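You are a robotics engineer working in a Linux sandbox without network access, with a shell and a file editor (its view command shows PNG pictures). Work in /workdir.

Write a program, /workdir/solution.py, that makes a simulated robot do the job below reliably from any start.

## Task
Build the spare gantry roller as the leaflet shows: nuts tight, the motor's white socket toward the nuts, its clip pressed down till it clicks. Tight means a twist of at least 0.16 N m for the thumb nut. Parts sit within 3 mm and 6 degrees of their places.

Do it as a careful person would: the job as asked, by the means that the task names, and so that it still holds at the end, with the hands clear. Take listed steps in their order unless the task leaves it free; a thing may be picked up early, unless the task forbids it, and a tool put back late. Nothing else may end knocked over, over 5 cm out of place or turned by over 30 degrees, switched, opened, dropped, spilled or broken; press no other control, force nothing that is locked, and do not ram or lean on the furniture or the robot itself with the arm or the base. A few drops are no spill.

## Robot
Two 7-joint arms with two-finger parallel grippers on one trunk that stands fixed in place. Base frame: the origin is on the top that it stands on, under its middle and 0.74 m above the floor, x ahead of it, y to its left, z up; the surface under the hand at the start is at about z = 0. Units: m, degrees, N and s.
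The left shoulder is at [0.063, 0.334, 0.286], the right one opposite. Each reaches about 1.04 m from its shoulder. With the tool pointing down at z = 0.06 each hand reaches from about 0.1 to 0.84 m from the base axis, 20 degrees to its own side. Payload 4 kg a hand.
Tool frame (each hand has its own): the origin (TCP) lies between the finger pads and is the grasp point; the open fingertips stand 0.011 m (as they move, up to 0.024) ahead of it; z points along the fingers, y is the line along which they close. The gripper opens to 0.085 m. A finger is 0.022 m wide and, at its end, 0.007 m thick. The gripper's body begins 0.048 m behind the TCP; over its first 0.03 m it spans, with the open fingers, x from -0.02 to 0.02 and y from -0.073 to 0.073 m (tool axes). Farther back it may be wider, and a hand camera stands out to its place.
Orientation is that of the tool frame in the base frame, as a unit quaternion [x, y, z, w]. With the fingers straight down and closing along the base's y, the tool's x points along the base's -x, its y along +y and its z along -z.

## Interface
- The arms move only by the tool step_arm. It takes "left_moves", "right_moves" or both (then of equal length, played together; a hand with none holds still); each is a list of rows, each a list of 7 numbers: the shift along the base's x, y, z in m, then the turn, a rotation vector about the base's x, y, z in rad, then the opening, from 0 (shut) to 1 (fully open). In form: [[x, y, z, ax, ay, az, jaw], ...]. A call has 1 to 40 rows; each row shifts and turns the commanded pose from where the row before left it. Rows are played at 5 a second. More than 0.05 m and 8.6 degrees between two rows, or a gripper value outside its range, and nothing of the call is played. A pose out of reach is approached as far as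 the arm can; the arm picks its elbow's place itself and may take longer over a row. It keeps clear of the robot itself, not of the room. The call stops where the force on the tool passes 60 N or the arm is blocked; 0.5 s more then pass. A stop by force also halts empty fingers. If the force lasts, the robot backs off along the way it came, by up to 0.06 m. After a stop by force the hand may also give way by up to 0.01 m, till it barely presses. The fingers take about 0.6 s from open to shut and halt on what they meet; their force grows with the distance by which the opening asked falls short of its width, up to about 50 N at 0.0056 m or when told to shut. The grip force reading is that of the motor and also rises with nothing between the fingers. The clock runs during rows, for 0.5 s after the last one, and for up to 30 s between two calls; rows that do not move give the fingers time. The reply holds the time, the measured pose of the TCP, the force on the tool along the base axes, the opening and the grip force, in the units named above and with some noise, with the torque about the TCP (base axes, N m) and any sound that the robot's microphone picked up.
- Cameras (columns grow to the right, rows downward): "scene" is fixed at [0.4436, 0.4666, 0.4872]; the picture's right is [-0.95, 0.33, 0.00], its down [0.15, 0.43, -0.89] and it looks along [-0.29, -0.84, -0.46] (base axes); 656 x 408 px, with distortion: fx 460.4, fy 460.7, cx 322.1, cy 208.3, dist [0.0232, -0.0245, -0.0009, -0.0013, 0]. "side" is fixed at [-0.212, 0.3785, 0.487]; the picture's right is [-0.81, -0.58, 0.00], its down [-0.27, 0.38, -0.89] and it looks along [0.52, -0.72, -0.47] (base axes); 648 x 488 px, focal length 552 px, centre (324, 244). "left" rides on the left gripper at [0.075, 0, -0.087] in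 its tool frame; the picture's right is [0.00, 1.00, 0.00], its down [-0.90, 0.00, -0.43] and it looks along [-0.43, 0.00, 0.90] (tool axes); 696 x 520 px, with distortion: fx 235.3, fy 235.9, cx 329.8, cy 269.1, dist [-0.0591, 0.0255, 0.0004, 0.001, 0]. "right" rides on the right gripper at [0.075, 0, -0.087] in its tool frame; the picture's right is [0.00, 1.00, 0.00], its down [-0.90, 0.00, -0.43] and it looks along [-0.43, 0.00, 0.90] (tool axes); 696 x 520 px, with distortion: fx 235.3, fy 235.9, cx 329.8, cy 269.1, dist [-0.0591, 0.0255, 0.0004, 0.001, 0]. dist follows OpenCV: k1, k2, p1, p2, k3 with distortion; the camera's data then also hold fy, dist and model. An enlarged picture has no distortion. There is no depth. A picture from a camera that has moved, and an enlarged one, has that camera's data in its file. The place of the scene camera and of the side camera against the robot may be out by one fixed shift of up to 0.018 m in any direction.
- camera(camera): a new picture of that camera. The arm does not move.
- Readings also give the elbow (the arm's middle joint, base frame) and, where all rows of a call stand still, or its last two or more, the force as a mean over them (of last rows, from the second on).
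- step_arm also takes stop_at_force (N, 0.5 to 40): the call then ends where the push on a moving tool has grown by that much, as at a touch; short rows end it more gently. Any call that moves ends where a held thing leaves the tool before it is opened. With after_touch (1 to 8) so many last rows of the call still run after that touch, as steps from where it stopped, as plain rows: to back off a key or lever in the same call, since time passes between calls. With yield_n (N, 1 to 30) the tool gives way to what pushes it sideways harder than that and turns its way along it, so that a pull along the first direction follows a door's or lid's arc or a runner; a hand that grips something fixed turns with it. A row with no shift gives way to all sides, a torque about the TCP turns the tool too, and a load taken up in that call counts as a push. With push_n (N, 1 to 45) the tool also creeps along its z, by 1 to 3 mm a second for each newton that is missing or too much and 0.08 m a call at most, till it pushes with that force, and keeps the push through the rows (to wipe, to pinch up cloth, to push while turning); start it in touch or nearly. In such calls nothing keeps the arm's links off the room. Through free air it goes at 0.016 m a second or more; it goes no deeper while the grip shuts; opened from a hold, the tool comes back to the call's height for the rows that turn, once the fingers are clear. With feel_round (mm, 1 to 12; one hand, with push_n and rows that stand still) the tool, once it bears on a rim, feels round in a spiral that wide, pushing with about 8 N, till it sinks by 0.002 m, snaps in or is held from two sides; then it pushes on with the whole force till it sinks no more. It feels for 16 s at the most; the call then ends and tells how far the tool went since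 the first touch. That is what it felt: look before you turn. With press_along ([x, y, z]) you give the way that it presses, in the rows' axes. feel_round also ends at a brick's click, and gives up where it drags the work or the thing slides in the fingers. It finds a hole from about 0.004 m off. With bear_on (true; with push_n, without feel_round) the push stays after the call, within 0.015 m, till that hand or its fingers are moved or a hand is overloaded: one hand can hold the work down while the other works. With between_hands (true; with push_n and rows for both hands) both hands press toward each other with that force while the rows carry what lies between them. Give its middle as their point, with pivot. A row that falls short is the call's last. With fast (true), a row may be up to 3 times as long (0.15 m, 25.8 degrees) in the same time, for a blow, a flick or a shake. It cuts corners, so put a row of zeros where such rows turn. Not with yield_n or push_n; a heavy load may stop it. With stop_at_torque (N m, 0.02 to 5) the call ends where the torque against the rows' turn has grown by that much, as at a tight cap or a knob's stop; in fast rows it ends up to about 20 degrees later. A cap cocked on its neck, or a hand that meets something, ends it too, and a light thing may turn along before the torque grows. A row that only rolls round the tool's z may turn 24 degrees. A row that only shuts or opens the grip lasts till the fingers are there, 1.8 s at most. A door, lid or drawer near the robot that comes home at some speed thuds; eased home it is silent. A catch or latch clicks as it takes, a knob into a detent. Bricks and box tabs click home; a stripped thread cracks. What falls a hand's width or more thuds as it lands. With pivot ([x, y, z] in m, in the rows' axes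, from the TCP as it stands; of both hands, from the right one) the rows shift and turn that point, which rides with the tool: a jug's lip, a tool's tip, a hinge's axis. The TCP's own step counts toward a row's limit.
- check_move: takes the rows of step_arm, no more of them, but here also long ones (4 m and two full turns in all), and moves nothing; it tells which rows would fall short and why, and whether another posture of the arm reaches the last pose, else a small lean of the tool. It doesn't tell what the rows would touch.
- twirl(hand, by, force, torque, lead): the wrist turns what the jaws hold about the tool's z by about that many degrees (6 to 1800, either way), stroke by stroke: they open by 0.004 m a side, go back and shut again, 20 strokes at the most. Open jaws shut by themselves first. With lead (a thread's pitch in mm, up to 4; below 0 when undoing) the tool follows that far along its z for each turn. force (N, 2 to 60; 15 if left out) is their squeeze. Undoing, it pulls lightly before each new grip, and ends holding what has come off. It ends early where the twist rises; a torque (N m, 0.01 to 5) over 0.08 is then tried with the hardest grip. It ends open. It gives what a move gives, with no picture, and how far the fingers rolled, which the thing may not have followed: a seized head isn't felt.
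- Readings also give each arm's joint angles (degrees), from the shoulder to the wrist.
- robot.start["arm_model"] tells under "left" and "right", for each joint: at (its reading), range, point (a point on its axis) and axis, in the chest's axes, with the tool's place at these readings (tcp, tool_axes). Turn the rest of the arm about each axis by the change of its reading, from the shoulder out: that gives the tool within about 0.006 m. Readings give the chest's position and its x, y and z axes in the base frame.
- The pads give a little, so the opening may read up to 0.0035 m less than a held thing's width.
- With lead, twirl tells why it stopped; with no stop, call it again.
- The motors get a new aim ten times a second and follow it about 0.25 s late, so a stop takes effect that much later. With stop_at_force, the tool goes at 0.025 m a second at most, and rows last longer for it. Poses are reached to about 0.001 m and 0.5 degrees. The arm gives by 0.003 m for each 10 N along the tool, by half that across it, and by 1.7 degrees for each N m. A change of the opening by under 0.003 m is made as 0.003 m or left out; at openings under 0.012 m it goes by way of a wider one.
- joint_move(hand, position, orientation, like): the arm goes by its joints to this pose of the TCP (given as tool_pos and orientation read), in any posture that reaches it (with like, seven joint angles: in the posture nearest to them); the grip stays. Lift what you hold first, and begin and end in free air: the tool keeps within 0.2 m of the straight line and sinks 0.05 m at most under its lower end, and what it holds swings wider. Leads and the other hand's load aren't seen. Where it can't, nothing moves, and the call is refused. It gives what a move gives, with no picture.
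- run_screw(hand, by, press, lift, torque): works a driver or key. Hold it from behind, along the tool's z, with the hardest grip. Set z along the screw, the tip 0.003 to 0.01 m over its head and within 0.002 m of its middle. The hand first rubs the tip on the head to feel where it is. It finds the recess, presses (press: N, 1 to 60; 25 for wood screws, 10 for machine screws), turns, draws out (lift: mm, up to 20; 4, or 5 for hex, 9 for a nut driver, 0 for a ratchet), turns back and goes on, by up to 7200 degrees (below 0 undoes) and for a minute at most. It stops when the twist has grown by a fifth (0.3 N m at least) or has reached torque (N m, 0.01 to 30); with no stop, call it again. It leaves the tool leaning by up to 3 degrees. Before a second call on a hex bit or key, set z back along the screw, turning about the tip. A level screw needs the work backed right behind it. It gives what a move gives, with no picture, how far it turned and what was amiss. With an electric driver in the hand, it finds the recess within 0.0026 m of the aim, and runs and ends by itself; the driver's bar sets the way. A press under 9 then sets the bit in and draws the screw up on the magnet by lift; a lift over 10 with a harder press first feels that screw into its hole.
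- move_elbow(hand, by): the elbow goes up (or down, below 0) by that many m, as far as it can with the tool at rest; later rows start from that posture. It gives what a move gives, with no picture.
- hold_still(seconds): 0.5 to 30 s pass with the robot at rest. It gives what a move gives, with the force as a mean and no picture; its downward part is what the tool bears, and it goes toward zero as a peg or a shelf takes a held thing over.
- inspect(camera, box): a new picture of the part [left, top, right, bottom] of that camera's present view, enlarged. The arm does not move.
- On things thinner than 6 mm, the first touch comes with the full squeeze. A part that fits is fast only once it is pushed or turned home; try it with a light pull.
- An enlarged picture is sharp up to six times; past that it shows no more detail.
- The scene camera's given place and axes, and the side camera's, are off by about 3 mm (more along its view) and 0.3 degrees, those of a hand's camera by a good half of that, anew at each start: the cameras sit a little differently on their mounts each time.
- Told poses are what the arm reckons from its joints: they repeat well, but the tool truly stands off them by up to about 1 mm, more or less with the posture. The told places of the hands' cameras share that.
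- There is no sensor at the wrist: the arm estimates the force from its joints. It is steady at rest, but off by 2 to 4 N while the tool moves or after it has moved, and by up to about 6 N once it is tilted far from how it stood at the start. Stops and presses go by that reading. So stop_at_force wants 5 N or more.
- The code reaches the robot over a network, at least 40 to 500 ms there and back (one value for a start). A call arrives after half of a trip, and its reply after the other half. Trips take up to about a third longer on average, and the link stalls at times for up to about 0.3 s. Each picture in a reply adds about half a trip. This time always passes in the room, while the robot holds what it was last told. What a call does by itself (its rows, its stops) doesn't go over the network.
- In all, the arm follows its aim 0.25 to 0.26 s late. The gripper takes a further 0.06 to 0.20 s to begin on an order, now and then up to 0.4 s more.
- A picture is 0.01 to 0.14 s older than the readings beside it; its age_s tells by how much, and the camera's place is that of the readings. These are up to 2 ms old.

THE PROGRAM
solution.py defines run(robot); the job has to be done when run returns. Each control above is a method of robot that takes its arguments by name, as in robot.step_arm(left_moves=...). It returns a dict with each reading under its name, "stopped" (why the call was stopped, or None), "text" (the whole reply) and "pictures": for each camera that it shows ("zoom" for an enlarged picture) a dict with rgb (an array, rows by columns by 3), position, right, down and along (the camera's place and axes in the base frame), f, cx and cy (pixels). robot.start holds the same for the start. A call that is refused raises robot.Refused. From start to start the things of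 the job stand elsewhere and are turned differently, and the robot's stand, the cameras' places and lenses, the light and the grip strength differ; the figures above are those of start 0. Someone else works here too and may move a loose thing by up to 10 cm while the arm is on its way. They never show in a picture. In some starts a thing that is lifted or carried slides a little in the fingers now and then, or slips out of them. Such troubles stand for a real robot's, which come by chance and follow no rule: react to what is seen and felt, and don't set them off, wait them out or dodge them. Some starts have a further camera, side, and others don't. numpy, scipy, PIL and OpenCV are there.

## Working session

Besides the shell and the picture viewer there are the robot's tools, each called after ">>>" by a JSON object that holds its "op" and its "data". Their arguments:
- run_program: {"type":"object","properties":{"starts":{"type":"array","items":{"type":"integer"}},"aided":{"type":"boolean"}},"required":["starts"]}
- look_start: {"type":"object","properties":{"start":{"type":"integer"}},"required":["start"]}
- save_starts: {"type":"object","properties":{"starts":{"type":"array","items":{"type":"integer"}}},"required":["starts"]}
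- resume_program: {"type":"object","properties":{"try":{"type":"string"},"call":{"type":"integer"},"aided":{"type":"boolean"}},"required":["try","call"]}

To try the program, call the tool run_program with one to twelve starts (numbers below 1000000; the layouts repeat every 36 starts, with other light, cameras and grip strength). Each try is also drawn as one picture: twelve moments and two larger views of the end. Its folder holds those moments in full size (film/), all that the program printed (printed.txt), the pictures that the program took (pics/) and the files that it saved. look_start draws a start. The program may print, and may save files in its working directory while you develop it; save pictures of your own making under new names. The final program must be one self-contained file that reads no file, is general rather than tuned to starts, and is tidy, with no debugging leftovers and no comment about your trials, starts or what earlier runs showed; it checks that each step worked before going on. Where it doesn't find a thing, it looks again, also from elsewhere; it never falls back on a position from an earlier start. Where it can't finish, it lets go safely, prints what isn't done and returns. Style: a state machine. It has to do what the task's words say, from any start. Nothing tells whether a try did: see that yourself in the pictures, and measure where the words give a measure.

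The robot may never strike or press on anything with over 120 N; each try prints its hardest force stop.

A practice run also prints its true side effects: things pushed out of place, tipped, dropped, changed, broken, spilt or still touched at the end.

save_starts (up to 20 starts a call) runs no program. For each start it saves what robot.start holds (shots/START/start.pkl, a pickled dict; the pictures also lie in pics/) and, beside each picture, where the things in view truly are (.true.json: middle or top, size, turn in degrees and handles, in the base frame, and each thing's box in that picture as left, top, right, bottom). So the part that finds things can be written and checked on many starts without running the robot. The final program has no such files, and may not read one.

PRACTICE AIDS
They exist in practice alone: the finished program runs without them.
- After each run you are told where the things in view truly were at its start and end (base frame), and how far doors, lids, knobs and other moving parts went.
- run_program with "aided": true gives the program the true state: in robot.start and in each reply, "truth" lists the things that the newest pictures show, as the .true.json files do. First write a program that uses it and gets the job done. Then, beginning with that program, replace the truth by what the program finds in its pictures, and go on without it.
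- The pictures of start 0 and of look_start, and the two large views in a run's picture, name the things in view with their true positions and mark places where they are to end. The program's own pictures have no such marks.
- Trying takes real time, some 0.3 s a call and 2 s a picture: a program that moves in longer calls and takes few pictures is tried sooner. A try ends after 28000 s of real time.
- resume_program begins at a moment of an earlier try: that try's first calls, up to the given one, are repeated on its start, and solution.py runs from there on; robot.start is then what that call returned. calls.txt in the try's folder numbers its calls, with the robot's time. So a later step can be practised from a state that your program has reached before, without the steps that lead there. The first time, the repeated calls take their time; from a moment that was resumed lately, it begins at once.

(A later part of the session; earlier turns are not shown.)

```bash
cd /workdir && cat src/i_job.py
```

```text
# ---------------------------------------------------------------- the job

PATIENCE = 12       # setbacks with one part before the job is given up
NUT_TWIST = 0.25    # N m that must be felt; tight is 0.16
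NUT_TRAVEL = 6.9 * MM
NUT_LEAD = 1.25 * MM / 360
NUT_GAP = 0.035     # of the fingers between two strokes


class Job:
    """The state machine. Each state is a method that returns the next one."""

    def __init__(self, robot):
        self.link = Link(robot)
        self.hands = [Hand(name, self.link) for name in HANDS]
        self.room = Room()
        self.planner = Planner(self.room, self.hands)
        self.lookout = Lookout(self.planner)
        self.todo = [(shape, seat) for shape, places in STEPS for seat in places]
        self.surveyed, self.setbacks = False, 0
        self.plan = None
        self.in_hand = None     # the held part's pose in the tool's frame
        self.goal = None        # the pose in which it is to be let go
        self.turned = 0         # degrees that the present nut has gone down its bolt
        self.last_seen = None   # where a part was before it went missing
        self.unfinished = None  # the state that goes on with a part that is on the jig already

    def work(self, state):
        while state:
            try:
                state = state()
            except (Trouble, ValueError) as trouble:
                print(f"{state.__name__}: {trouble}")
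                self.setbacks += 1
                state = self.recover if self.setbacks <= PATIENCE else self.give_up

    # -- what the states need to know

    @property
    def hand(self):
        return self.planner.working

    @property
    def seat(self):
        return self.room.jig @ self.todo[0][1]

    def wanted(self, shape):
        return sum(each is shape for each, _ in self.todo)

    def loose(self, shape):
        parts = [part for part in self.room.parts if part.shape is shape and not part.seated]
        return sorted(parts, key=lambda part: -part.score)[:self.wanted(shape)]

    def missing(self, least_score=0.0):
        return [shape for shape in STOCK
                if sum(part.score > least_score for part in self.loose(shape)) < self.wanted(shape)]

    def holding(self):
        hand = self.hand
        return (self.in_hand is not None and hand.gap > hand.jaw * FULL_GAP + 0.5 * MM
                and abs(hand.gap - self.plan.grip.width) < 4 * MM)

    def lose(self, part):
        self.room.parts = [other for other in self.room.parts if other is not part]
        self.last_seen, self.unfinished = part.pose[:3, 3], None

    def doubt(self, part):
        self.room.ghosts.append(part)
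        self.lose(part)

    def drop_surplus(self, *places):
        """Forgets sightings near these places that exceed the stock of their kind; tells whether there were any."""
        surplus = [part for part in self.room.parts if not part.seated and part not in self.loose(part.shape)
                   and any(norm((part.pose - place)[:2, 3]) < 0.12 for place in places)]
        self.room.parts = [part for part in self.room.parts if part not in surplus]
        return bool(surplus)

    def entry(self):
        """How far over its goal the held part first has to fit."""
        shape = self.plan.part.shape
        if not self.plan.to_seat:
            return 0.005
        if shape in (MOTOR, CLIP):
            return 0.0092 if shape is MOTOR else 0.048
        return (PIN_TIP if shape is IDLER else BOLT_TIP) * MM - lowest_point(shape, self.goal)

    def withdraw(self, reach, rise=0.0):
        """Takes the hand straight back as far as the reach's hover, or higher."""
        hand, way = self.hand, reach.hover[:3, 3] - reach.tool[:3, 3]
        share = (reach.hover[2, 3] - hand.order[2, 3]) / way[2]
        if share > 0:
            hover = shift(*share * way) @ hand.order
            hand.move((shift(*0.08 * share * way) @ hand.order, 0.003), (hover, 0.02), (shift(z=rise) @ hover, 0.025))

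    # -- finding

    def orient(self):
        """Finds the jig, the leaflet and the walls before an arm comes down."""
        room = self.room
        near = [hand.first_view for hand in self.hands]
        fixed = [View(picture) for name, picture in self.link.robot.start["pictures"].items() if name not in HANDS]
        room.jig = find_jig(near + fixed)
        for step in ((-0.06, 0.1, 0.05), (0, -0.2, 0), (-0.08, 0.1, 0.05)):
            if room.jig is None:
                for hand in self.hands[::1 if step[1] > 0 else -1]:
                    hand.move((shift(*step) @ hand.order, 0.025))
                near = [hand.picture() for hand in self.hands]
                room.jig = find_jig(near)
        if room.jig is None:
            return self.give_up
        for view, hand in zip(near, self.hands):
            learn_bench(view, room.jig)
            hand.first_view.bench = view.bench
        room.furniture = [find_leaflet(near, room.jig), NEXT_WORKPLACE.moved(room.jig)]
        for view in near:
            view.blockers += room.furniture
        room.walls = find_walls(near, room.jig)
        return self.survey

    def survey(self):
        """Lists the parts on the bench and maps what else stands there."""
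        cells = self.lookout.bench_cells(0.03)
        weights = np.exp(-((carry(inverse(self.room.jig), cells)[:, :2] / (0.4, 0.6)) ** 2).sum(1))
        views = []
        for station in range(7):
            if station < 3 or self.missing():
                views += self.lookout.look_around(cells, weights, STOCK, fallen=station > 4)
        self.room.clutter = map_clutter(views, self.room)
        self.surveyed = True
        return self.choose

    def seek(self):
        """Looks for a missing part: first around where it was, then farther and farther off."""
        cells = self.lookout.bench_cells(0.02)
        middle = self.room.jig[:3, 3] if self.last_seen is None else self.last_seen
        spread = norm((cells - middle)[:, :2])
        weights = np.exp(-(spread / 0.12) ** 2) + 0.02 * np.exp(-spread / 0.3)
        shape, self.last_seen = self.todo[0][0], None
        shapes = [each for each in STOCK if each is shape or each in self.missing()]
        for station in range(7):
            self.lookout.look_around(cells, weights, shapes, 0.25 if station < 2 else 0.33, fallen=True)
            if shape not in self.missing(0.62 - 0.04 * station):
                return self.choose
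        raise Trouble(f"no {shape.name} is to be seen")

    # -- fetching

    def choose(self):
        if not self.todo:
            return self.finish
        self.plan = None
        parts = self.loose(self.todo[0][0])
        if not parts or self.last_seen is not None:
            return self.seek
        parts = [part for part in parts if self.room.on_jig(part.pose) and self.setbacks < PATIENCE / 2] or parts
        parts.sort(key=lambda part: norm(part.pose[:3, 3] - self.hand.pose[:3, 3]))
        tactics = Tactics(self.planner, {hand: self.planner.change_cost(hand) for hand in self.hands})
        self.plan = tactics.choose(parts, self.seat)
        if self.plan is None:
            self.room.trim_clutter(parts[0])
            if not self.drop_surplus(parts[0].pose, self.seat):
                self.doubt(parts[0])
            raise Trouble(f"no way to take the {parts[0].shape.name}")
        return self.approach

    def approach(self):
        plan, part = self.plan, self.plan.part
        self.lookout.take_up(plan.hand, plan.grip.opening)
        self.room.tried.append(plan.pick.tool)
        self.planner.travel(plan.hand, plan.pick, later=[plan.place.joints])
        found = self.lookout.locate(plan.hand, part)
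        if found.score < 0.5 and found.support * found.seen < 0.7:
            self.doubt(part)
            raise Trouble(f"the {part.shape.name} is not where it was")
        change, correction = step_between(part.pose, found.pose), found.pose @ inverse(part.pose)
        part.pose = found.pose
        if (abs(change) > leeway(6, 6, 6, 8)).any():
            self.room.tried.pop()
            self.setbacks += 0.5
            return self.choose if self.setbacks <= PATIENCE else self.give_up
        plan.pick.tool, plan.pick.hover = correction @ plan.pick.tool, correction @ plan.pick.hover
        return self.pick if plan.grip.width else self.drag

    def drag(self):
        plan, hand = self.plan, self.hand
        way = (plan.place.tool - plan.pick.tool)[:2, 3]
        self.lose(plan.part)
        try:
            if hand.feel((shift(z=0.004) @ plan.pick.tool, 0.005), (shift(z=-0.005) @ plan.pick.tool, 0.001)):
                hand.play(hand.still(3) + hand.rows(hand.order, shift(*way) @ hand.order, 0.003), push_n=8)
        finally:
            self.withdraw(plan.pick, 0.015)
        self.setbacks += 1
        return self.seek if self.setbacks <= PATIENCE else self.give_up

    def pick(self):
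        plan, hand = self.plan, self.hand
        tool, hover = plan.pick.tool, plan.pick.hover
        try:
            if hand.feel((shift(*0.7 * (hover - tool)[:3, 3]) @ tool, 0.005), (tool, 0.005), force=8):
                if hand.pose[2, 3] - tool[2, 3] > 0.004:
                    raise Trouble("the fingers met something")
                rise = 0.002 + fingertip(plan.grip.width) - fingertip(plan.grip.opening)
                hand.move((shift(z=hand.pose[2, 3] + rise - hand.order[2, 3]) @ hand.order, 0.003))
            self.in_hand = inverse(plan.grip.pose)
            hand.set_gap(0)
            if not self.holding():
                self.in_hand = None
                hand.set_gap(plan.grip.opening)
                self.lose(plan.part)
                raise Trouble(f"the fingers did not get the {plan.part.shape.name}")
        finally:
            self.withdraw(plan.pick, 0.015)
        return self.bring

    def bring(self):
        plan, hand, place = self.plan, self.hand, self.plan.place
        self.room.tried.append(place.tool)
        sides = (SWEEP, -SWEEP) if plan.part.shape is NUT and plan.to_seat else ()
        later = [hand.arm.rolled(place.joints, place.tool, np.linspace(0, side, 8))[-1] for side in sides]
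        self.planner.travel(hand, place, plan.part, self.in_hand, later)
        return self.aim

    # -- seating

    def aim(self):
        """Measures the part in the fingers and its seat with one camera from one place."""
        plan, hand, shape = self.plan, self.hand, self.plan.part.shape
        held = self.lookout.in_fingers(hand, shape, self.in_hand)
        if held.support > 0.35:
            self.in_hand = held.pose
        self.goal = plan.place.tool @ inverse(plan.grip.pose)
        if plan.to_seat:
            jig = self.lookout.jig_from(hand, shape.placed(hand.pose @ self.in_hand))
            mouth = np.r_[self.goal[:2, 3], BOLT_TIP * MM]
            offset = carry(jig @ inverse(self.room.jig), mouth) - mouth
            self.goal = nudged(self.goal, np.r_[offset, 0, 0, spin_to(self.room.jig, jig) * DEG])
        return self.insert

    def insert(self):
        plan, hand, shape = self.plan, self.hand, self.plan.part.shape
        tool, entry = self.goal @ inverse(self.in_hand), self.entry()
        height = hand.order[2, 3] - tool[2, 3]
        legs = [(max(height - 0.004, entry + 0.008), 5), (entry + 0.002, 5), (entry - 0.003, 2)]
        legs += [(0.003, 5)] * bool(entry > 0.008) + [(-0.001, 2)]
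        hand.feel(*((shift(z=rise) @ tool, pace * MM) for rise, pace in legs))
        if plan.to_seat and shape is NUT:
            return self.start_nut
        allowed = {PLATE: 0.0025, MOTOR: 0.0025, CLIP: 0.0035}.get(shape, max(entry - 0.006, 0.0025))
        if plan.to_seat and hand.pose[2, 3] - tool[2, 3] > allowed:
            hand.play(hand.still(3), push_n=8, feel_round=3, press_along=[0, 0, -1])
        if hand.pose[2, 3] - tool[2, 3] > (allowed if plan.to_seat else 0.006):
            raise Trouble(f"the {shape.name} does not go down")
        return self.release

    def start_nut(self):
        """Turns the held nut about its bolt, with a light push, until it is on the thread."""
        hand = self.hand
        miss = (hand.pose @ self.in_hand)[2, 3] - NUT_TRAVEL - self.goal[2, 3]
        if abs(miss) > 0.003:
            raise Trouble("the nut is not on the bolt's tip")
        self.goal = self.plan.part.pose = shift(z=miss) @ self.goal
        onward = self.nut_range()[1]
        pushed = inverse(self.goal) @ shift(z=-1.2 * MM) @ hand.order
        hand.move(*((self.goal @ turn("z", -angle) @ pushed, 0.005) for angle in range(0, onward + 1, 8)))
        self.in_hand, self.turned, self.unfinished = None, onward, self.revisit
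        hand.set_gap(NUT_GAP)
        return self.run_down

    def nut_rise(self):
        return max(NUT_TRAVEL - self.turned * NUT_LEAD, 0)

    def nut_range(self):
        lowest = shift(z=max(self.nut_rise() - 2 * SWEEP * NUT_LEAD, 0)) @ self.plan.place.tool
        return self.planner.roll_range(self.hand, self.plan.part, lowest, NUT_GAP)

    def stroke(self, gap, most, steps):
        """Takes a new grip on the nut and turns it on, the last of the way in these steps.

        Gives how far the fingers rode up and down its lobes, as they do once it stands fast, and the greatest twist.
        """
        hand = self.hand
        back, onward = self.nut_range()
        angle = min(onward - back, most)
        if angle <= sum(steps):
            raise Trouble("no room to turn the nut")
        middle = shift(z=self.nut_rise()) @ self.goal @ self.plan.grip.pose
        start = middle @ turn("z", onward - angle)
        hand.check(hand.play(hand.roll(onward - angle - spin_to(middle, hand.order))
                             + hand.rows(despun(hand.order, start), start, 0.005)))
        rows = hand.jaws(gap) + hand.rows(start, shift(z=-angle * NUT_LEAD) @ start, 0.005)
        gaps, twists = [], []
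        for step in (angle - sum(steps), *steps):
            hand.check(hand.play(rows + hand.roll(step)))
            rows, self.turned = [], self.turned + step
            gaps.append(hand.gap)
            twists.append(hand.reading("wrist_torque")[2])
        hand.set_gap(NUT_GAP)
        if abs(gaps[-1] - self.plan.grip.width) > 1.8 * MM:
            raise Trouble("the fingers lost the nut")
        return np.ptp(gaps), max(twists)

    def run_down(self):
        """Spins the nut down in a light grip, which slips before it can do harm."""
        share = self.turned * NUT_LEAD / NUT_TRAVEL
        if share > 1.3:
            raise Trouble("the nut does not come down")
        ripple, _ = self.stroke(0.0255, 2 * SWEEP, (12, 12) if share > 0.75 else ())
        return self.tighten if ripple > 0.15 * MM or share > 1 else self.run_down

    def tighten(self):
        """Turns the nut in a firm grip, and if need be in the hardest, until it withstands the twist."""
        for gap in (0.0235, 0, 0):
            ripple, twist = self.stroke(gap, 48, (6,) * 7)
            if ripple < 0.45 * MM:
                return self.run_down
            if twist > NUT_TWIST:
                print(f"A nut stands fast at a twist of {twist:.2f} N m.")
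                self.withdraw(self.plan.place, 0.02)
                return self.verify
        raise Trouble("the nut does not come tight")

    def revisit(self):
        """Backs off a nut that is on its bolt, sees how far down it is, and comes to it again."""
        plan, hand = self.plan, self.hand
        hand.set_gap(NUT_GAP)
        self.withdraw(plan.place, 0.02)
        self.planner.travel(hand, plan.place)
        rise = self.lookout.on_bolt(hand, plan.part, self.goal)
        if rise is None:
            self.lose(plan.part)
            raise Trouble("the nut is off its bolt")
        self.turned = (NUT_TRAVEL - np.clip(rise, 0, NUT_TRAVEL)) / NUT_LEAD
        tool = shift(z=self.nut_rise()) @ self.goal @ plan.grip.pose
        if hand.feel((shift(z=0.02) @ tool, 0.005), (tool, 0.003)):
            raise Trouble("the fingers met something")
        return self.run_down

    def release(self):
        plan, hand = self.plan, self.hand
        self.in_hand, plan.part.pose = None, self.goal
        if plan.to_seat:
            self.unfinished = self.press if plan.part.shape is CLIP else self.verify
        hand.set_gap(plan.grip.opening)
        self.withdraw(plan.place, 0.02)
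        if plan.to_seat:
            return self.unfinished
        self.setbacks += 1
        return self.choose if self.setbacks <= PATIENCE else self.give_up

    def press(self):
        """Presses on the clip with the shut fingertips, harder and harder, until it is heard to click."""
        top = shift(*self.goal[:3, 3]) @ shift(z=CLIP_TOP * MM + fingertip(0))
        tools = [top @ turn("z", yaw) @ POINT_DOWN for yaw in range(0, 360, 30)]
        options = [(self.planner.change_cost(hand), hand, tool) for tool in tools for hand in self.hands]
        hand, reach = self.planner.quickest(options, 0.04)
        self.lookout.take_up(hand, 0)
        self.planner.travel(hand, reach)
        try:
            hand.feel((reach.tool, 0.003))
            for force in (15, 25, 35, 45):
                if not self.link.clicked and hand.pose[2, 3] - reach.tool[2, 3] < 0.007:
                    hand.play(hand.still(8), push_n=force)
        finally:
            self.withdraw(reach, 0.02)
        hand.set_gap(FULL_GAP)
        return self.verify

    def verify(self):
        part = self.plan.part
        if not self.lookout.on_seat(self.hand, part, self.seat):
            if part.shape is not NUT:
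                self.lose(part)
            raise Trouble(f"the {part.shape.name} is not on its seat")
        if part.shape is CLIP and not self.link.clicked:
            raise Trouble("the clip has not clicked")
        part.pose, part.seated = self.seat, True
        self.room.parts = [other for other in self.room.parts if other.seated or not overlap(other, part)]
        self.todo.pop(0)
        self.room.tried.clear()
        self.setbacks, self.unfinished, self.link.clicked = 0, None, False
        return self.choose

    # -- setbacks and endings

    def recover(self):
        """Gets the hand clear, and goes on from what it still holds."""
        plan, hand = self.plan, self.hand
        if not self.surveyed:
            return self.orient if self.room.jig is None else self.survey
        if self.in_hand is None:
            return self.unfinished or self.choose
        at_seat = plan.to_seat and norm((hand.pose @ self.in_hand - self.seat)[:2, 3]) < 0.01
        if not self.holding():
            plan.part.pose, self.in_hand = hand.pose @ self.in_hand, None
            self.withdraw(plan.place if at_seat else plan.pick, 0.02)
            hand.set_gap(plan.grip.opening)
            if at_seat:
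                return self.verify
            self.lose(plan.part)
            return self.seek
        if norm((hand.pose - plan.place.tool)[:2, 3]) < 0.03:
            self.withdraw(plan.place)
        tactics = Tactics(self.planner, {hand: 0})
        onward = tactics.transfer(plan.part, None, self.seat, [plan.grip], True) if plan.to_seat else None
        if onward is None or self.setbacks % 4 > 2:
            onward = tactics.detour(plan.part, None, self.seat, [plan.grip]) or onward
        self.plan = replace(onward, pick=plan.pick) if onward else plan
        return self.bring

    def finish(self):
        with contextlib.suppress(Trouble):
            self.hand.move((shift(z=0.05) @ self.hand.order, 0.02))
        print("The clip has clicked; the gantry roller is built.")

    def give_up(self):
        """Lowers whatever is held until it rests, lets go, and tells what is left to do."""
        hand = self.hand
        with contextlib.suppress(Trouble, ValueError):
            if self.holding():
                start = hand.order
                hand.feel((shift(z=-lowest_point(self.plan.part.shape, start @ self.in_hand)) @ start, 0.005))
                hand.set_gap(self.plan.grip.opening)
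                hand.move((start, 0.02))
            elif self.unfinished == self.revisit:
                hand.set_gap(NUT_GAP)
                self.withdraw(self.plan.place, 0.02)
        print("Not done:", ", ".join(shape.name for shape, _ in self.todo))


def run(robot):
    job = Job(robot)
    job.work(job.orient)
```

```bash
cd /workdir && grep -n "TROUBLE\|DROP\|drop\|^== " runs/040_start214/log.txt | awk -F: '{printf "%s:%s:%s | ", $1,$2,$3} END {print ""}' | cut -c1-6000
```

```text
1:== choose: | 2:== seek: | 8:== choose: | 10:== approach: | 15:== pick: | 19:== bring: | 21:== aim: | 26:== insert: | 29:== release: | 32:== verify: | 35:== choose: | 37:== approach: | 42:== pick: | 49:DROP clip [345.3, -168.9, 120.7, 132.5, 90.2]: | 50:== recover: | 52:== seek: | 58:== choose: | 60:== approach: | 65:== pick: | 69:== bring: | 74:DROP clip [368.5, -179.9, 112.3, 173.5, 101.5]: | 75:== recover: | 77:== seek: | 83:== choose: | 85:== approach: | 90:== pick: | 97:DROP clip [358.2, -255.2, 122.2, -70.5, 92.9]: | 98:== recover: | 100:== seek: | 106:== choose: | 108:== approach: | 114:== pick: | 118:== bring: | 127:DROP clip [327.3, -29.5, 125.6, 180.0, 0.1]: | 128:== recover: | 130:== verify: | 141:TROUBLE in verify : no clear route for the left arm | 142:== recover: | 143:== choose: | 145:== approach: | 149:TROUBLE in approach : the clip is not where it was | 150:== recover: | 151:== choose: | 152:== seek: | 162:== choose: | 164:== approach: | 169:== pick: | 173:== bring: | 178:DROP clip [377.5, 159.0, 94.9, 81.0, 77.9]: | 179:== recover: | 181:== seek: | 192:== choose: | 194:== approach: | 199:== pick: | 206:DROP clip [290.8, 120.4, 106.3, -180.0, 4.7]: | 207:== recover: | 209:== seek: | 215:== choose: | 217:== approach: | 222:== pick: | 229:DROP clip [253.7, 155.5, 136.4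, 129.1, 101.3]: | 230:== recover: | 232:== seek: | 238:== choose: | 240:== approach: | 245:== pick: | 249:== bring: | 254:DROP clip [360.6, 249.6, 84.7, 44.9, 90.1]: | 255:== recover: | 258:== seek: | 264:== choose: | 266:== approach: | 271:== pick: | 278:DROP clip [379.7, 294.0, 116.4, -96.6, 86.1]: | 279:== recover: | 281:== seek: | 287:== choose: | 289:== approach: | 294:== pick: | 298:== bring: | 304:DROP clip [328.7, -29.5, 125.8, -179.9, 0.2]: | 305:== recover: | 307:== verify: | 322:TROUBLE in verify : the clip is not on its seat | 323:== recover: | 324:== choose: | 325:== seek: | 359:TROUBLE in seek : no clip is to be seen | 360:== recover: | 361:== choose: | 362:== seek: | 393:TROUBLE in seek : no clip is to be seen | 394:== recover: | 395:== choose: | 396:== seek: | 429:TROUBLE in seek : no clip is to be seen | 430:== recover: | 431:== choose: | 432:== seek: | 467:TROUBLE in seek : no clip is to be seen | 468:== recover: | 469:== choose: | 470:== seek: | 500:TROUBLE in seek : no clip is to be seen | 501:== recover: | 502:== choose: | 503:== seek: | 534:TROUBLE in seek : no clip is to be seen | 535:== recover: | 536:== choose: | 537:== seek: | 570:TROUBLE in seek : no clip is to be seen | 571:== recover: | 572:== choose: | 573:== seek: | 607:TROUBLE in seek : no clip is to be seen | 608:== recover: | 609:== choose: | 610:== seek: | 640:TROUBLE in seek : no clip is to be seen | 641:== recover: | 642:== choose: | 643:== seek: | 678:TROUBLE in seek : no clip is to be seen | 679:== recover: | 680:== choose: | 681:== seek: | 715:TROUBLE in seek : no clip is to be seen | 716:== give_up: | 
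```

```bash
cd /workdir && cat dev/drops2.py; cat resume.sh; cat build.sh
```

```text
# practice only: lets the big parts fall again and again
import os as _os, collections as _co
_R = np.random.default_rng(int(_tm.time() * 1000) % 100000 + _os.getpid())
_COUNT = _co.Counter(); _TIMES = {MOTOR: 0, CLIP: 10, PLATE: 6}
_bring = Job.bring
def bring(self):
    shape = self.plan.part.shape
    if _COUNT[shape] >= _TIMES.get(shape, 0): return _bring(self)
    _COUNT[shape] += 1; hand = self.hand; self.setbacks = 0; self.room.tried.clear()
    if _R.random() < .5 or norm((hand.pose - self.room.jig)[:2, 3]) > .25:
        _bring(self)
    a = _R.uniform(0, 2 * np.pi); d = np.array([np.cos(a), np.sin(a), 0])
    away = unit((hand.pose - self.room.jig)[:3, 3] * (.3, 1, 0)) * .13 * self.room.on_jig(hand.pose @ self.in_hand) * (_R.random() < .8)
    goal = nudged(hand.order, np.r_[away + d * _R.uniform(0.0, 0.03) + (0, 0, 0.02), _R.normal(size=3) * (.25, .25, .25)])
    q, ok = hand.arm.solve(hand.joints[None], shift(*0.03 * d) @ goal)
    if self.room.gauge(self.plan.part)(*hand.arm.balls(q, gripper(70)[1]))[0] < 0.012 or hand.arm.slack(q)[0] < 3: goal, d = hand.order, 0 * d
    hand.move((goal, 0.02))
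    hand.jaws(hand.gap + 0.008)
    hand.play(hand.rows(hand.order, shift(*0.03 * d) @ hand.order, 0.01) + hand.still(2))
    hand.set_gap(0)
    say('DROP', shape.name, xyy(hand.pose @ self.in_hand))
    raise Trouble("dropped on purpose")
Job.bring = bring
#!/bin/bash
# ./resume.sh RUN CALL [extra.py]: builds a solution that goes on from that checkpoint
cd /workdir
f=$(ls runs/$1*/cp_$2_*.z | head -1); echo $f
python - "$f" > dev/_resume.py <<'X'
import sys, base64
print("\n_BLOB = %r" % base64.b64encode(open(sys.argv[1],'rb').read()))
print("""
def _run(robot):
    import base64
    job, state = _load(base64.b64decode(_BLOB), robot)
    _go(job, state)
def _go(job, state):
    if hasattr(job, 'work'): return job.work(getattr(job, state))
    state = getattr(job, state)
    while state: state = state()
""")
X
cat $3 /dev/null >> dev/_resume.py
./build.sh dev/_resume.py
#!/bin/bash
cd /workdir
if [ "$1" = final ]; then cat src/[a-z]_*.py > solution.py; else cat src/[a-z]_*.py dev/hooks.py $1 > solution.py; fi
python -m py_compile solution.py && wc -l solution.py
```

```bash
cd /workdir && sed -n '118,150p;296,330p' runs/040_start214/log.txt | cut -c1-220; ls runs/040_start214 | head -30
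```

```text
== bring
#493 t1061.6 r140 cpu0.2 joint_move left  -> [ 431.1 -315.1  209.9] F[-0.7, -0.5, -1.8] gap49.7 gf44 q[  71   41    6   90   92   14 -118] off1
#494 t1064.9 r143 cpu0.0 joint_move left  -> [ 513.5 -267.7  241.8] F[-0.8, -0.4, -0.4] gap49.7 gf45 q[ 61  43  -6  74  59  40 -91] off1
#495 t1066.8 r145 cpu0.0 joint_move left  -> [ 556.5 -213.5  372.2] F[-0.4, -0.8, -1.6] gap49.7 gf45 q[ 63  37   4  61  39  53 -69] off1
#496 t1071.4 r150 cpu0.0 joint_move left  -> [342.4 -29.2 218.2] F[-1.4, -2.5, -1.8] gap49.7 gf45 q[ 34  51  -2  61 -24 106 -35] off2
#497 t1072.4 r151 cpu0.0 joint_move left  -> [342.2 -29.7 177.9] F[-2.0, -1.8, -0.9] gap49.7 gf44 q[ 35  53  -1  64 -24 101 -32] off1
#498 t1073.1 r152 cpu0.0 step_arm left  1rows d[0. 0. 0.] jaw0.0 -> [342.1 -29.6 178.3] F[-1.9, -1.7, -0.7] gap49.7 gf44 q[ 35  53  -1  64 -24 101 -32]
#499 t1074.5 r155 cpu0.0 step_arm left  3rows d[0. 0. 0.] jaw57.7 -> [342.1 -29.6 178.3] F[-1.9, -1.8, -0.6] gap57.7 gf0 q[ 35  53  -1  64 -24 101 -32] | heard: thud
#500 t1076.0 r156 cpu0.0 step_arm left  2rows d[0. 0. 0.] jaw0.0 -> [342.1 -29.6 178.3] F[-1.9, -1.8, -0.6] gap0.0 gf34 q[ 35  53  -1  64 -24 101 -32]
DROP clip [327.3, -29.5, 125.6, 180.0, 0.1]
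== recover
#501 t1077.4 r157 cpu0.0 step_arm left  2rows d[0. 0. 0.] jaw63.3 -> [342.1 -29.6 178.3] F[-1.9, -1.8, -0.6] gap63.7 gf0 q[ 35  53  -1  64 -24 101 -32]
== verify
#502 t1077.4 r158 cpu0.0 inspect left
on_seat clip False [-1.2 -1.9 -0.9  0.1 -0.7 -1.4] [0.36 0.07 0.69]
#503 t1079.3 r159 cpu0.7 joint_move left  -> [341.8 -29.4 218.5] F[-1.0, -1.1, -3.2] gap63.7 gf0 q[ 35  50  -1  61 -25 106 -35] off0
#504 t1083.6 r162 cpu0.0 joint_move left  -> [327.3 -29.8 210.7] F[1.7, 0.3, -1.0] gap63.7 gf0 q[52 24 -2 94  0 62 36] off2
#505 t1084.7 r163 cpu0.0 joint_move left  -> [327.3 -29.6 170. ] F[1.4, -0.5, -0.5] gap63.7 gf0 q[52 27 -2 98  1 55 36] off2
#506 t1085.8 r163 cpu0.0 hold_still 
#507 t1085.8 r164 cpu0.0 inspect left
on_seat clip False [-0.4 -1.2 -1.1 -0.3 -0.3  0.4] [0.27 0.   0.91]
#508 t1089.4 r168 cpu2.0 step_arm left  4rows d[ 0.  0. 70.] jaw63.3 -> [327.5 -29.8 240.3] F[-0.4, -0.5, -0.8] gap63.7 gf0 q[51 22 -2 91  1 67 36]
#509 t1091.8 r170 cpu1.1 step_arm left  4rows d[ 0.  0. 70.] jaw63.3 -> [327.1 -29.8 310.4] F[0.1, -1.5, -1.7] gap63.7 gf0 q[51 20 -3 82  1 79 36]
TROUBLE in verify : no clear route for the left arm
== recover
== choose
plan clip [327.3, -29.5, 125.6, 180.0, 0.1] left pitch 0 cost 15.9 pick 0.1 place 4.7 [ 53.  26.   0.  97.   0.  57. -53.] [ 53.  26.  -0.  97.   0.  57. -53.] 
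== approach
#510 t1098.2 r175 cpu1.2 joint_move left  -> [327.5 -29.3 184. ] F[-0.2, -0.8, -0.9] gap63.7 gf0 q[ 54  26   1  97  -1  57 -53] off1
#511 t1098.2 r175 cpu0.0 inspect left
locate clip [320.5, -31.2, 124.3, 179.7, 20.1] [ -6.8  -1.7  -1.3 -11.6  16.5   1.5] sup0.24 col0.29 seen0.93
TROUBLE in approach : the clip is not where it was
== recover
#602 t1256.9 r312 cpu0.0 step_arm left  2rows d[0. 0. 0.] jaw0.0 -> [375.7 268.8  25.2] F[2.3, 0.8, 0.3] gap49.7 gf44 q[  58   51   16  120   39   42 -158]
#603 t1258.8 r314 cpu0.0 step_arm left  7rows d[ 0.3  0.1 90. ] jaw0.0 -> [375.3 268.5 115.4] F[-1.0, 0.8, 0.4] gap49.7 gf44 q[  58   38   16  120   37   54 -149]
== bring
#604 t1267.3 r323 cpu0.1 joint_move left  -> [343.2 -29.2 218.8] F[-2.7, -2.3, -1.7] gap49.7 gf44 q[ 34  50  -2  61 -24 105 -35] off2
#605 t1268.3 r324 cpu0.0 joint_move left  -> [343.5 -29.6 178.5] F[-0.9, -1.3, -2.2] gap49.7 gf45 q[ 35  53   0  64 -24 101 -32] off0
#606 t1269.0 r325 cpu0.0 step_arm left  1rows d[0. 0. 0.] jaw0.0 -> [343.3 -29.4 178.6] F[-1.1, -1.5, -2.6] gap49.7 gf44 q[ 35  53   0  64 -24 101 -32]
#607 t1270.4 r327 cpu0.0 step_arm left  3rows d[0. 0. 0.] jaw57.7 -> [343.3 -29.4 178.6] F[-1.1, -1.5, -2.5] gap57.2 gf0 q[ 35  53   0  64 -24 101 -32]
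#608 t1271.8 r328 cpu0.0 step_arm left  2rows d[0. 0. 0.] jaw0.0 -> [343.3 -29.4 178.6] F[-1.1, -1.5, -2.5] gap0.0 gf36 q[ 35  53   0  64 -24 101 -32]
DROP clip [328.7, -29.5, 125.8, -179.9, 0.2]
== recover
#609 t1273.5 r329 cpu0.0 step_arm left  2rows d[0. 0. 0.] jaw63.3 -> [343.4 -29.4 178.5] F[-1.1, -1.5, -2.5] gap63.2 gf0 q[ 35  53   0  64 -24 101 -32]
== verify
#610 t1273.5 r330 cpu0.0 inspect left
on_seat clip False [ 0.1 -0.4 -1.5  0.9 -0.2 -4.9] [0.4  0.14 0.6 ]
#611 t1275.2 r331 cpu0.6 joint_move left  -> [344.  -28.6 218.7] F[-1.5, -1.6, -1.8] gap63.2 gf0 q[ 35  50  -1  61 -25 106 -34] off0
#612 t1279.6 r333 cpu0.0 joint_move left  -> [328.  -29.  210.5] F[2.2, -1.6, -0.1] gap63.2 gf0 q[52 24 -2 94  1 62 36] off2
#613 t1280.7 r334 cpu0.0 joint_move left  -> [328.  -28.7 169.6] F[0.2, -1.1, -1.1] gap63.2 gf0 q[52 27 -2 98  1 55 36] off2
#614 t1281.7 r334 cpu0.0 hold_still 
#615 t1281.7 r335 cpu0.0 inspect left
on_seat clip False [ 2.5 -1.4 -0.7 -0.1 -0.1 -1.1] [0.46 0.   0.91]
#616 t1283.6 r337 cpu0.6 joint_move left  -> [327.6 -28.5 210.4] F[1.1, -0.9, 0.3] gap63.2 gf0 q[52 24 -2 94  1 61 36] off0
#617 t1291.8 r341 cpu0.0 joint_move left  -> [327.8 -29.4 210.3] F[1.7, 0.3, -1.0] gap63.2 gf0 q[  54   24    0   94    0   62 -113] off0
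#618 t1293.0 r342 cpu0.0 joint_move left  -> [328.3 -29.6 170.4] F[-1.8, -2.2, -1.6] gap63.2 gf0 q[  54   27    0   98    0   55 -113] off0
#619 t1294.0 r342 cpu0.0 hold_still 
#620 t1294.0 r343 cpu0.0 inspect left
on_seat clip False [ 2.3 -1.9  0.2 -0.2  0.1 -1. ] [0.37 0.1  0.81]
TROUBLE in verify : the clip is not on its seat
== recover
== choose
== seek
#621 t1296.2 r345 cpu0.7 step_arm left  2rows d[0. 0. 0.] jaw85.3 -> [328.3 -29.3 170.2] F[-1.3, -1.8, -1.3] gap85.3 gf0 q[  54   27    0   98    0   55 -113]
#622 t1297.6 r345 cpu0.0 joint_move left  -> [281.2 -48.8 250.5] F[0.6, -1.0, -1.3] gap85.3 gf0 q[  59   20   -1   92    0   67 -105] off1
#623 t1297.6 r346 cpu0.0 camera left
#624 t1297.6 r347 cpu0.0 inspect left
#625 t1301.1 r350 cpu1.3 joint_move left  -> [379.8 -49.3 250.3] F[0.7, -0.6, -0.1] gap85.3 gf0 q[ 51  28   1  80  -1  72 -94] off1
calls.txt
cp_425_choose.z
cp_425_seek.z
cp_429_choose.z
cp_436_aim.z
cp_442_choose.z
cp_451_recover.z
cp_452_seek.z
cp_456_choose.z
cp_466_recover.z
cp_467_seek.z
cp_471_choose.z
cp_480_recover.z
cp_481_seek.z
cp_485_choose.z
cp_500_recover.z
cp_509_choose.z
cp_509_recover.z
cp_511_choose.z
cp_511_recover.z
cp_511_seek.z
cp_519_choose.z
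cp_529_recover.z
cp_530_seek.z
cp_539_choose.z
cp_548_recover.z
cp_549_seek.z
cp_553_choose.z
cp_562_recover.z
cp_563_seek.z
```

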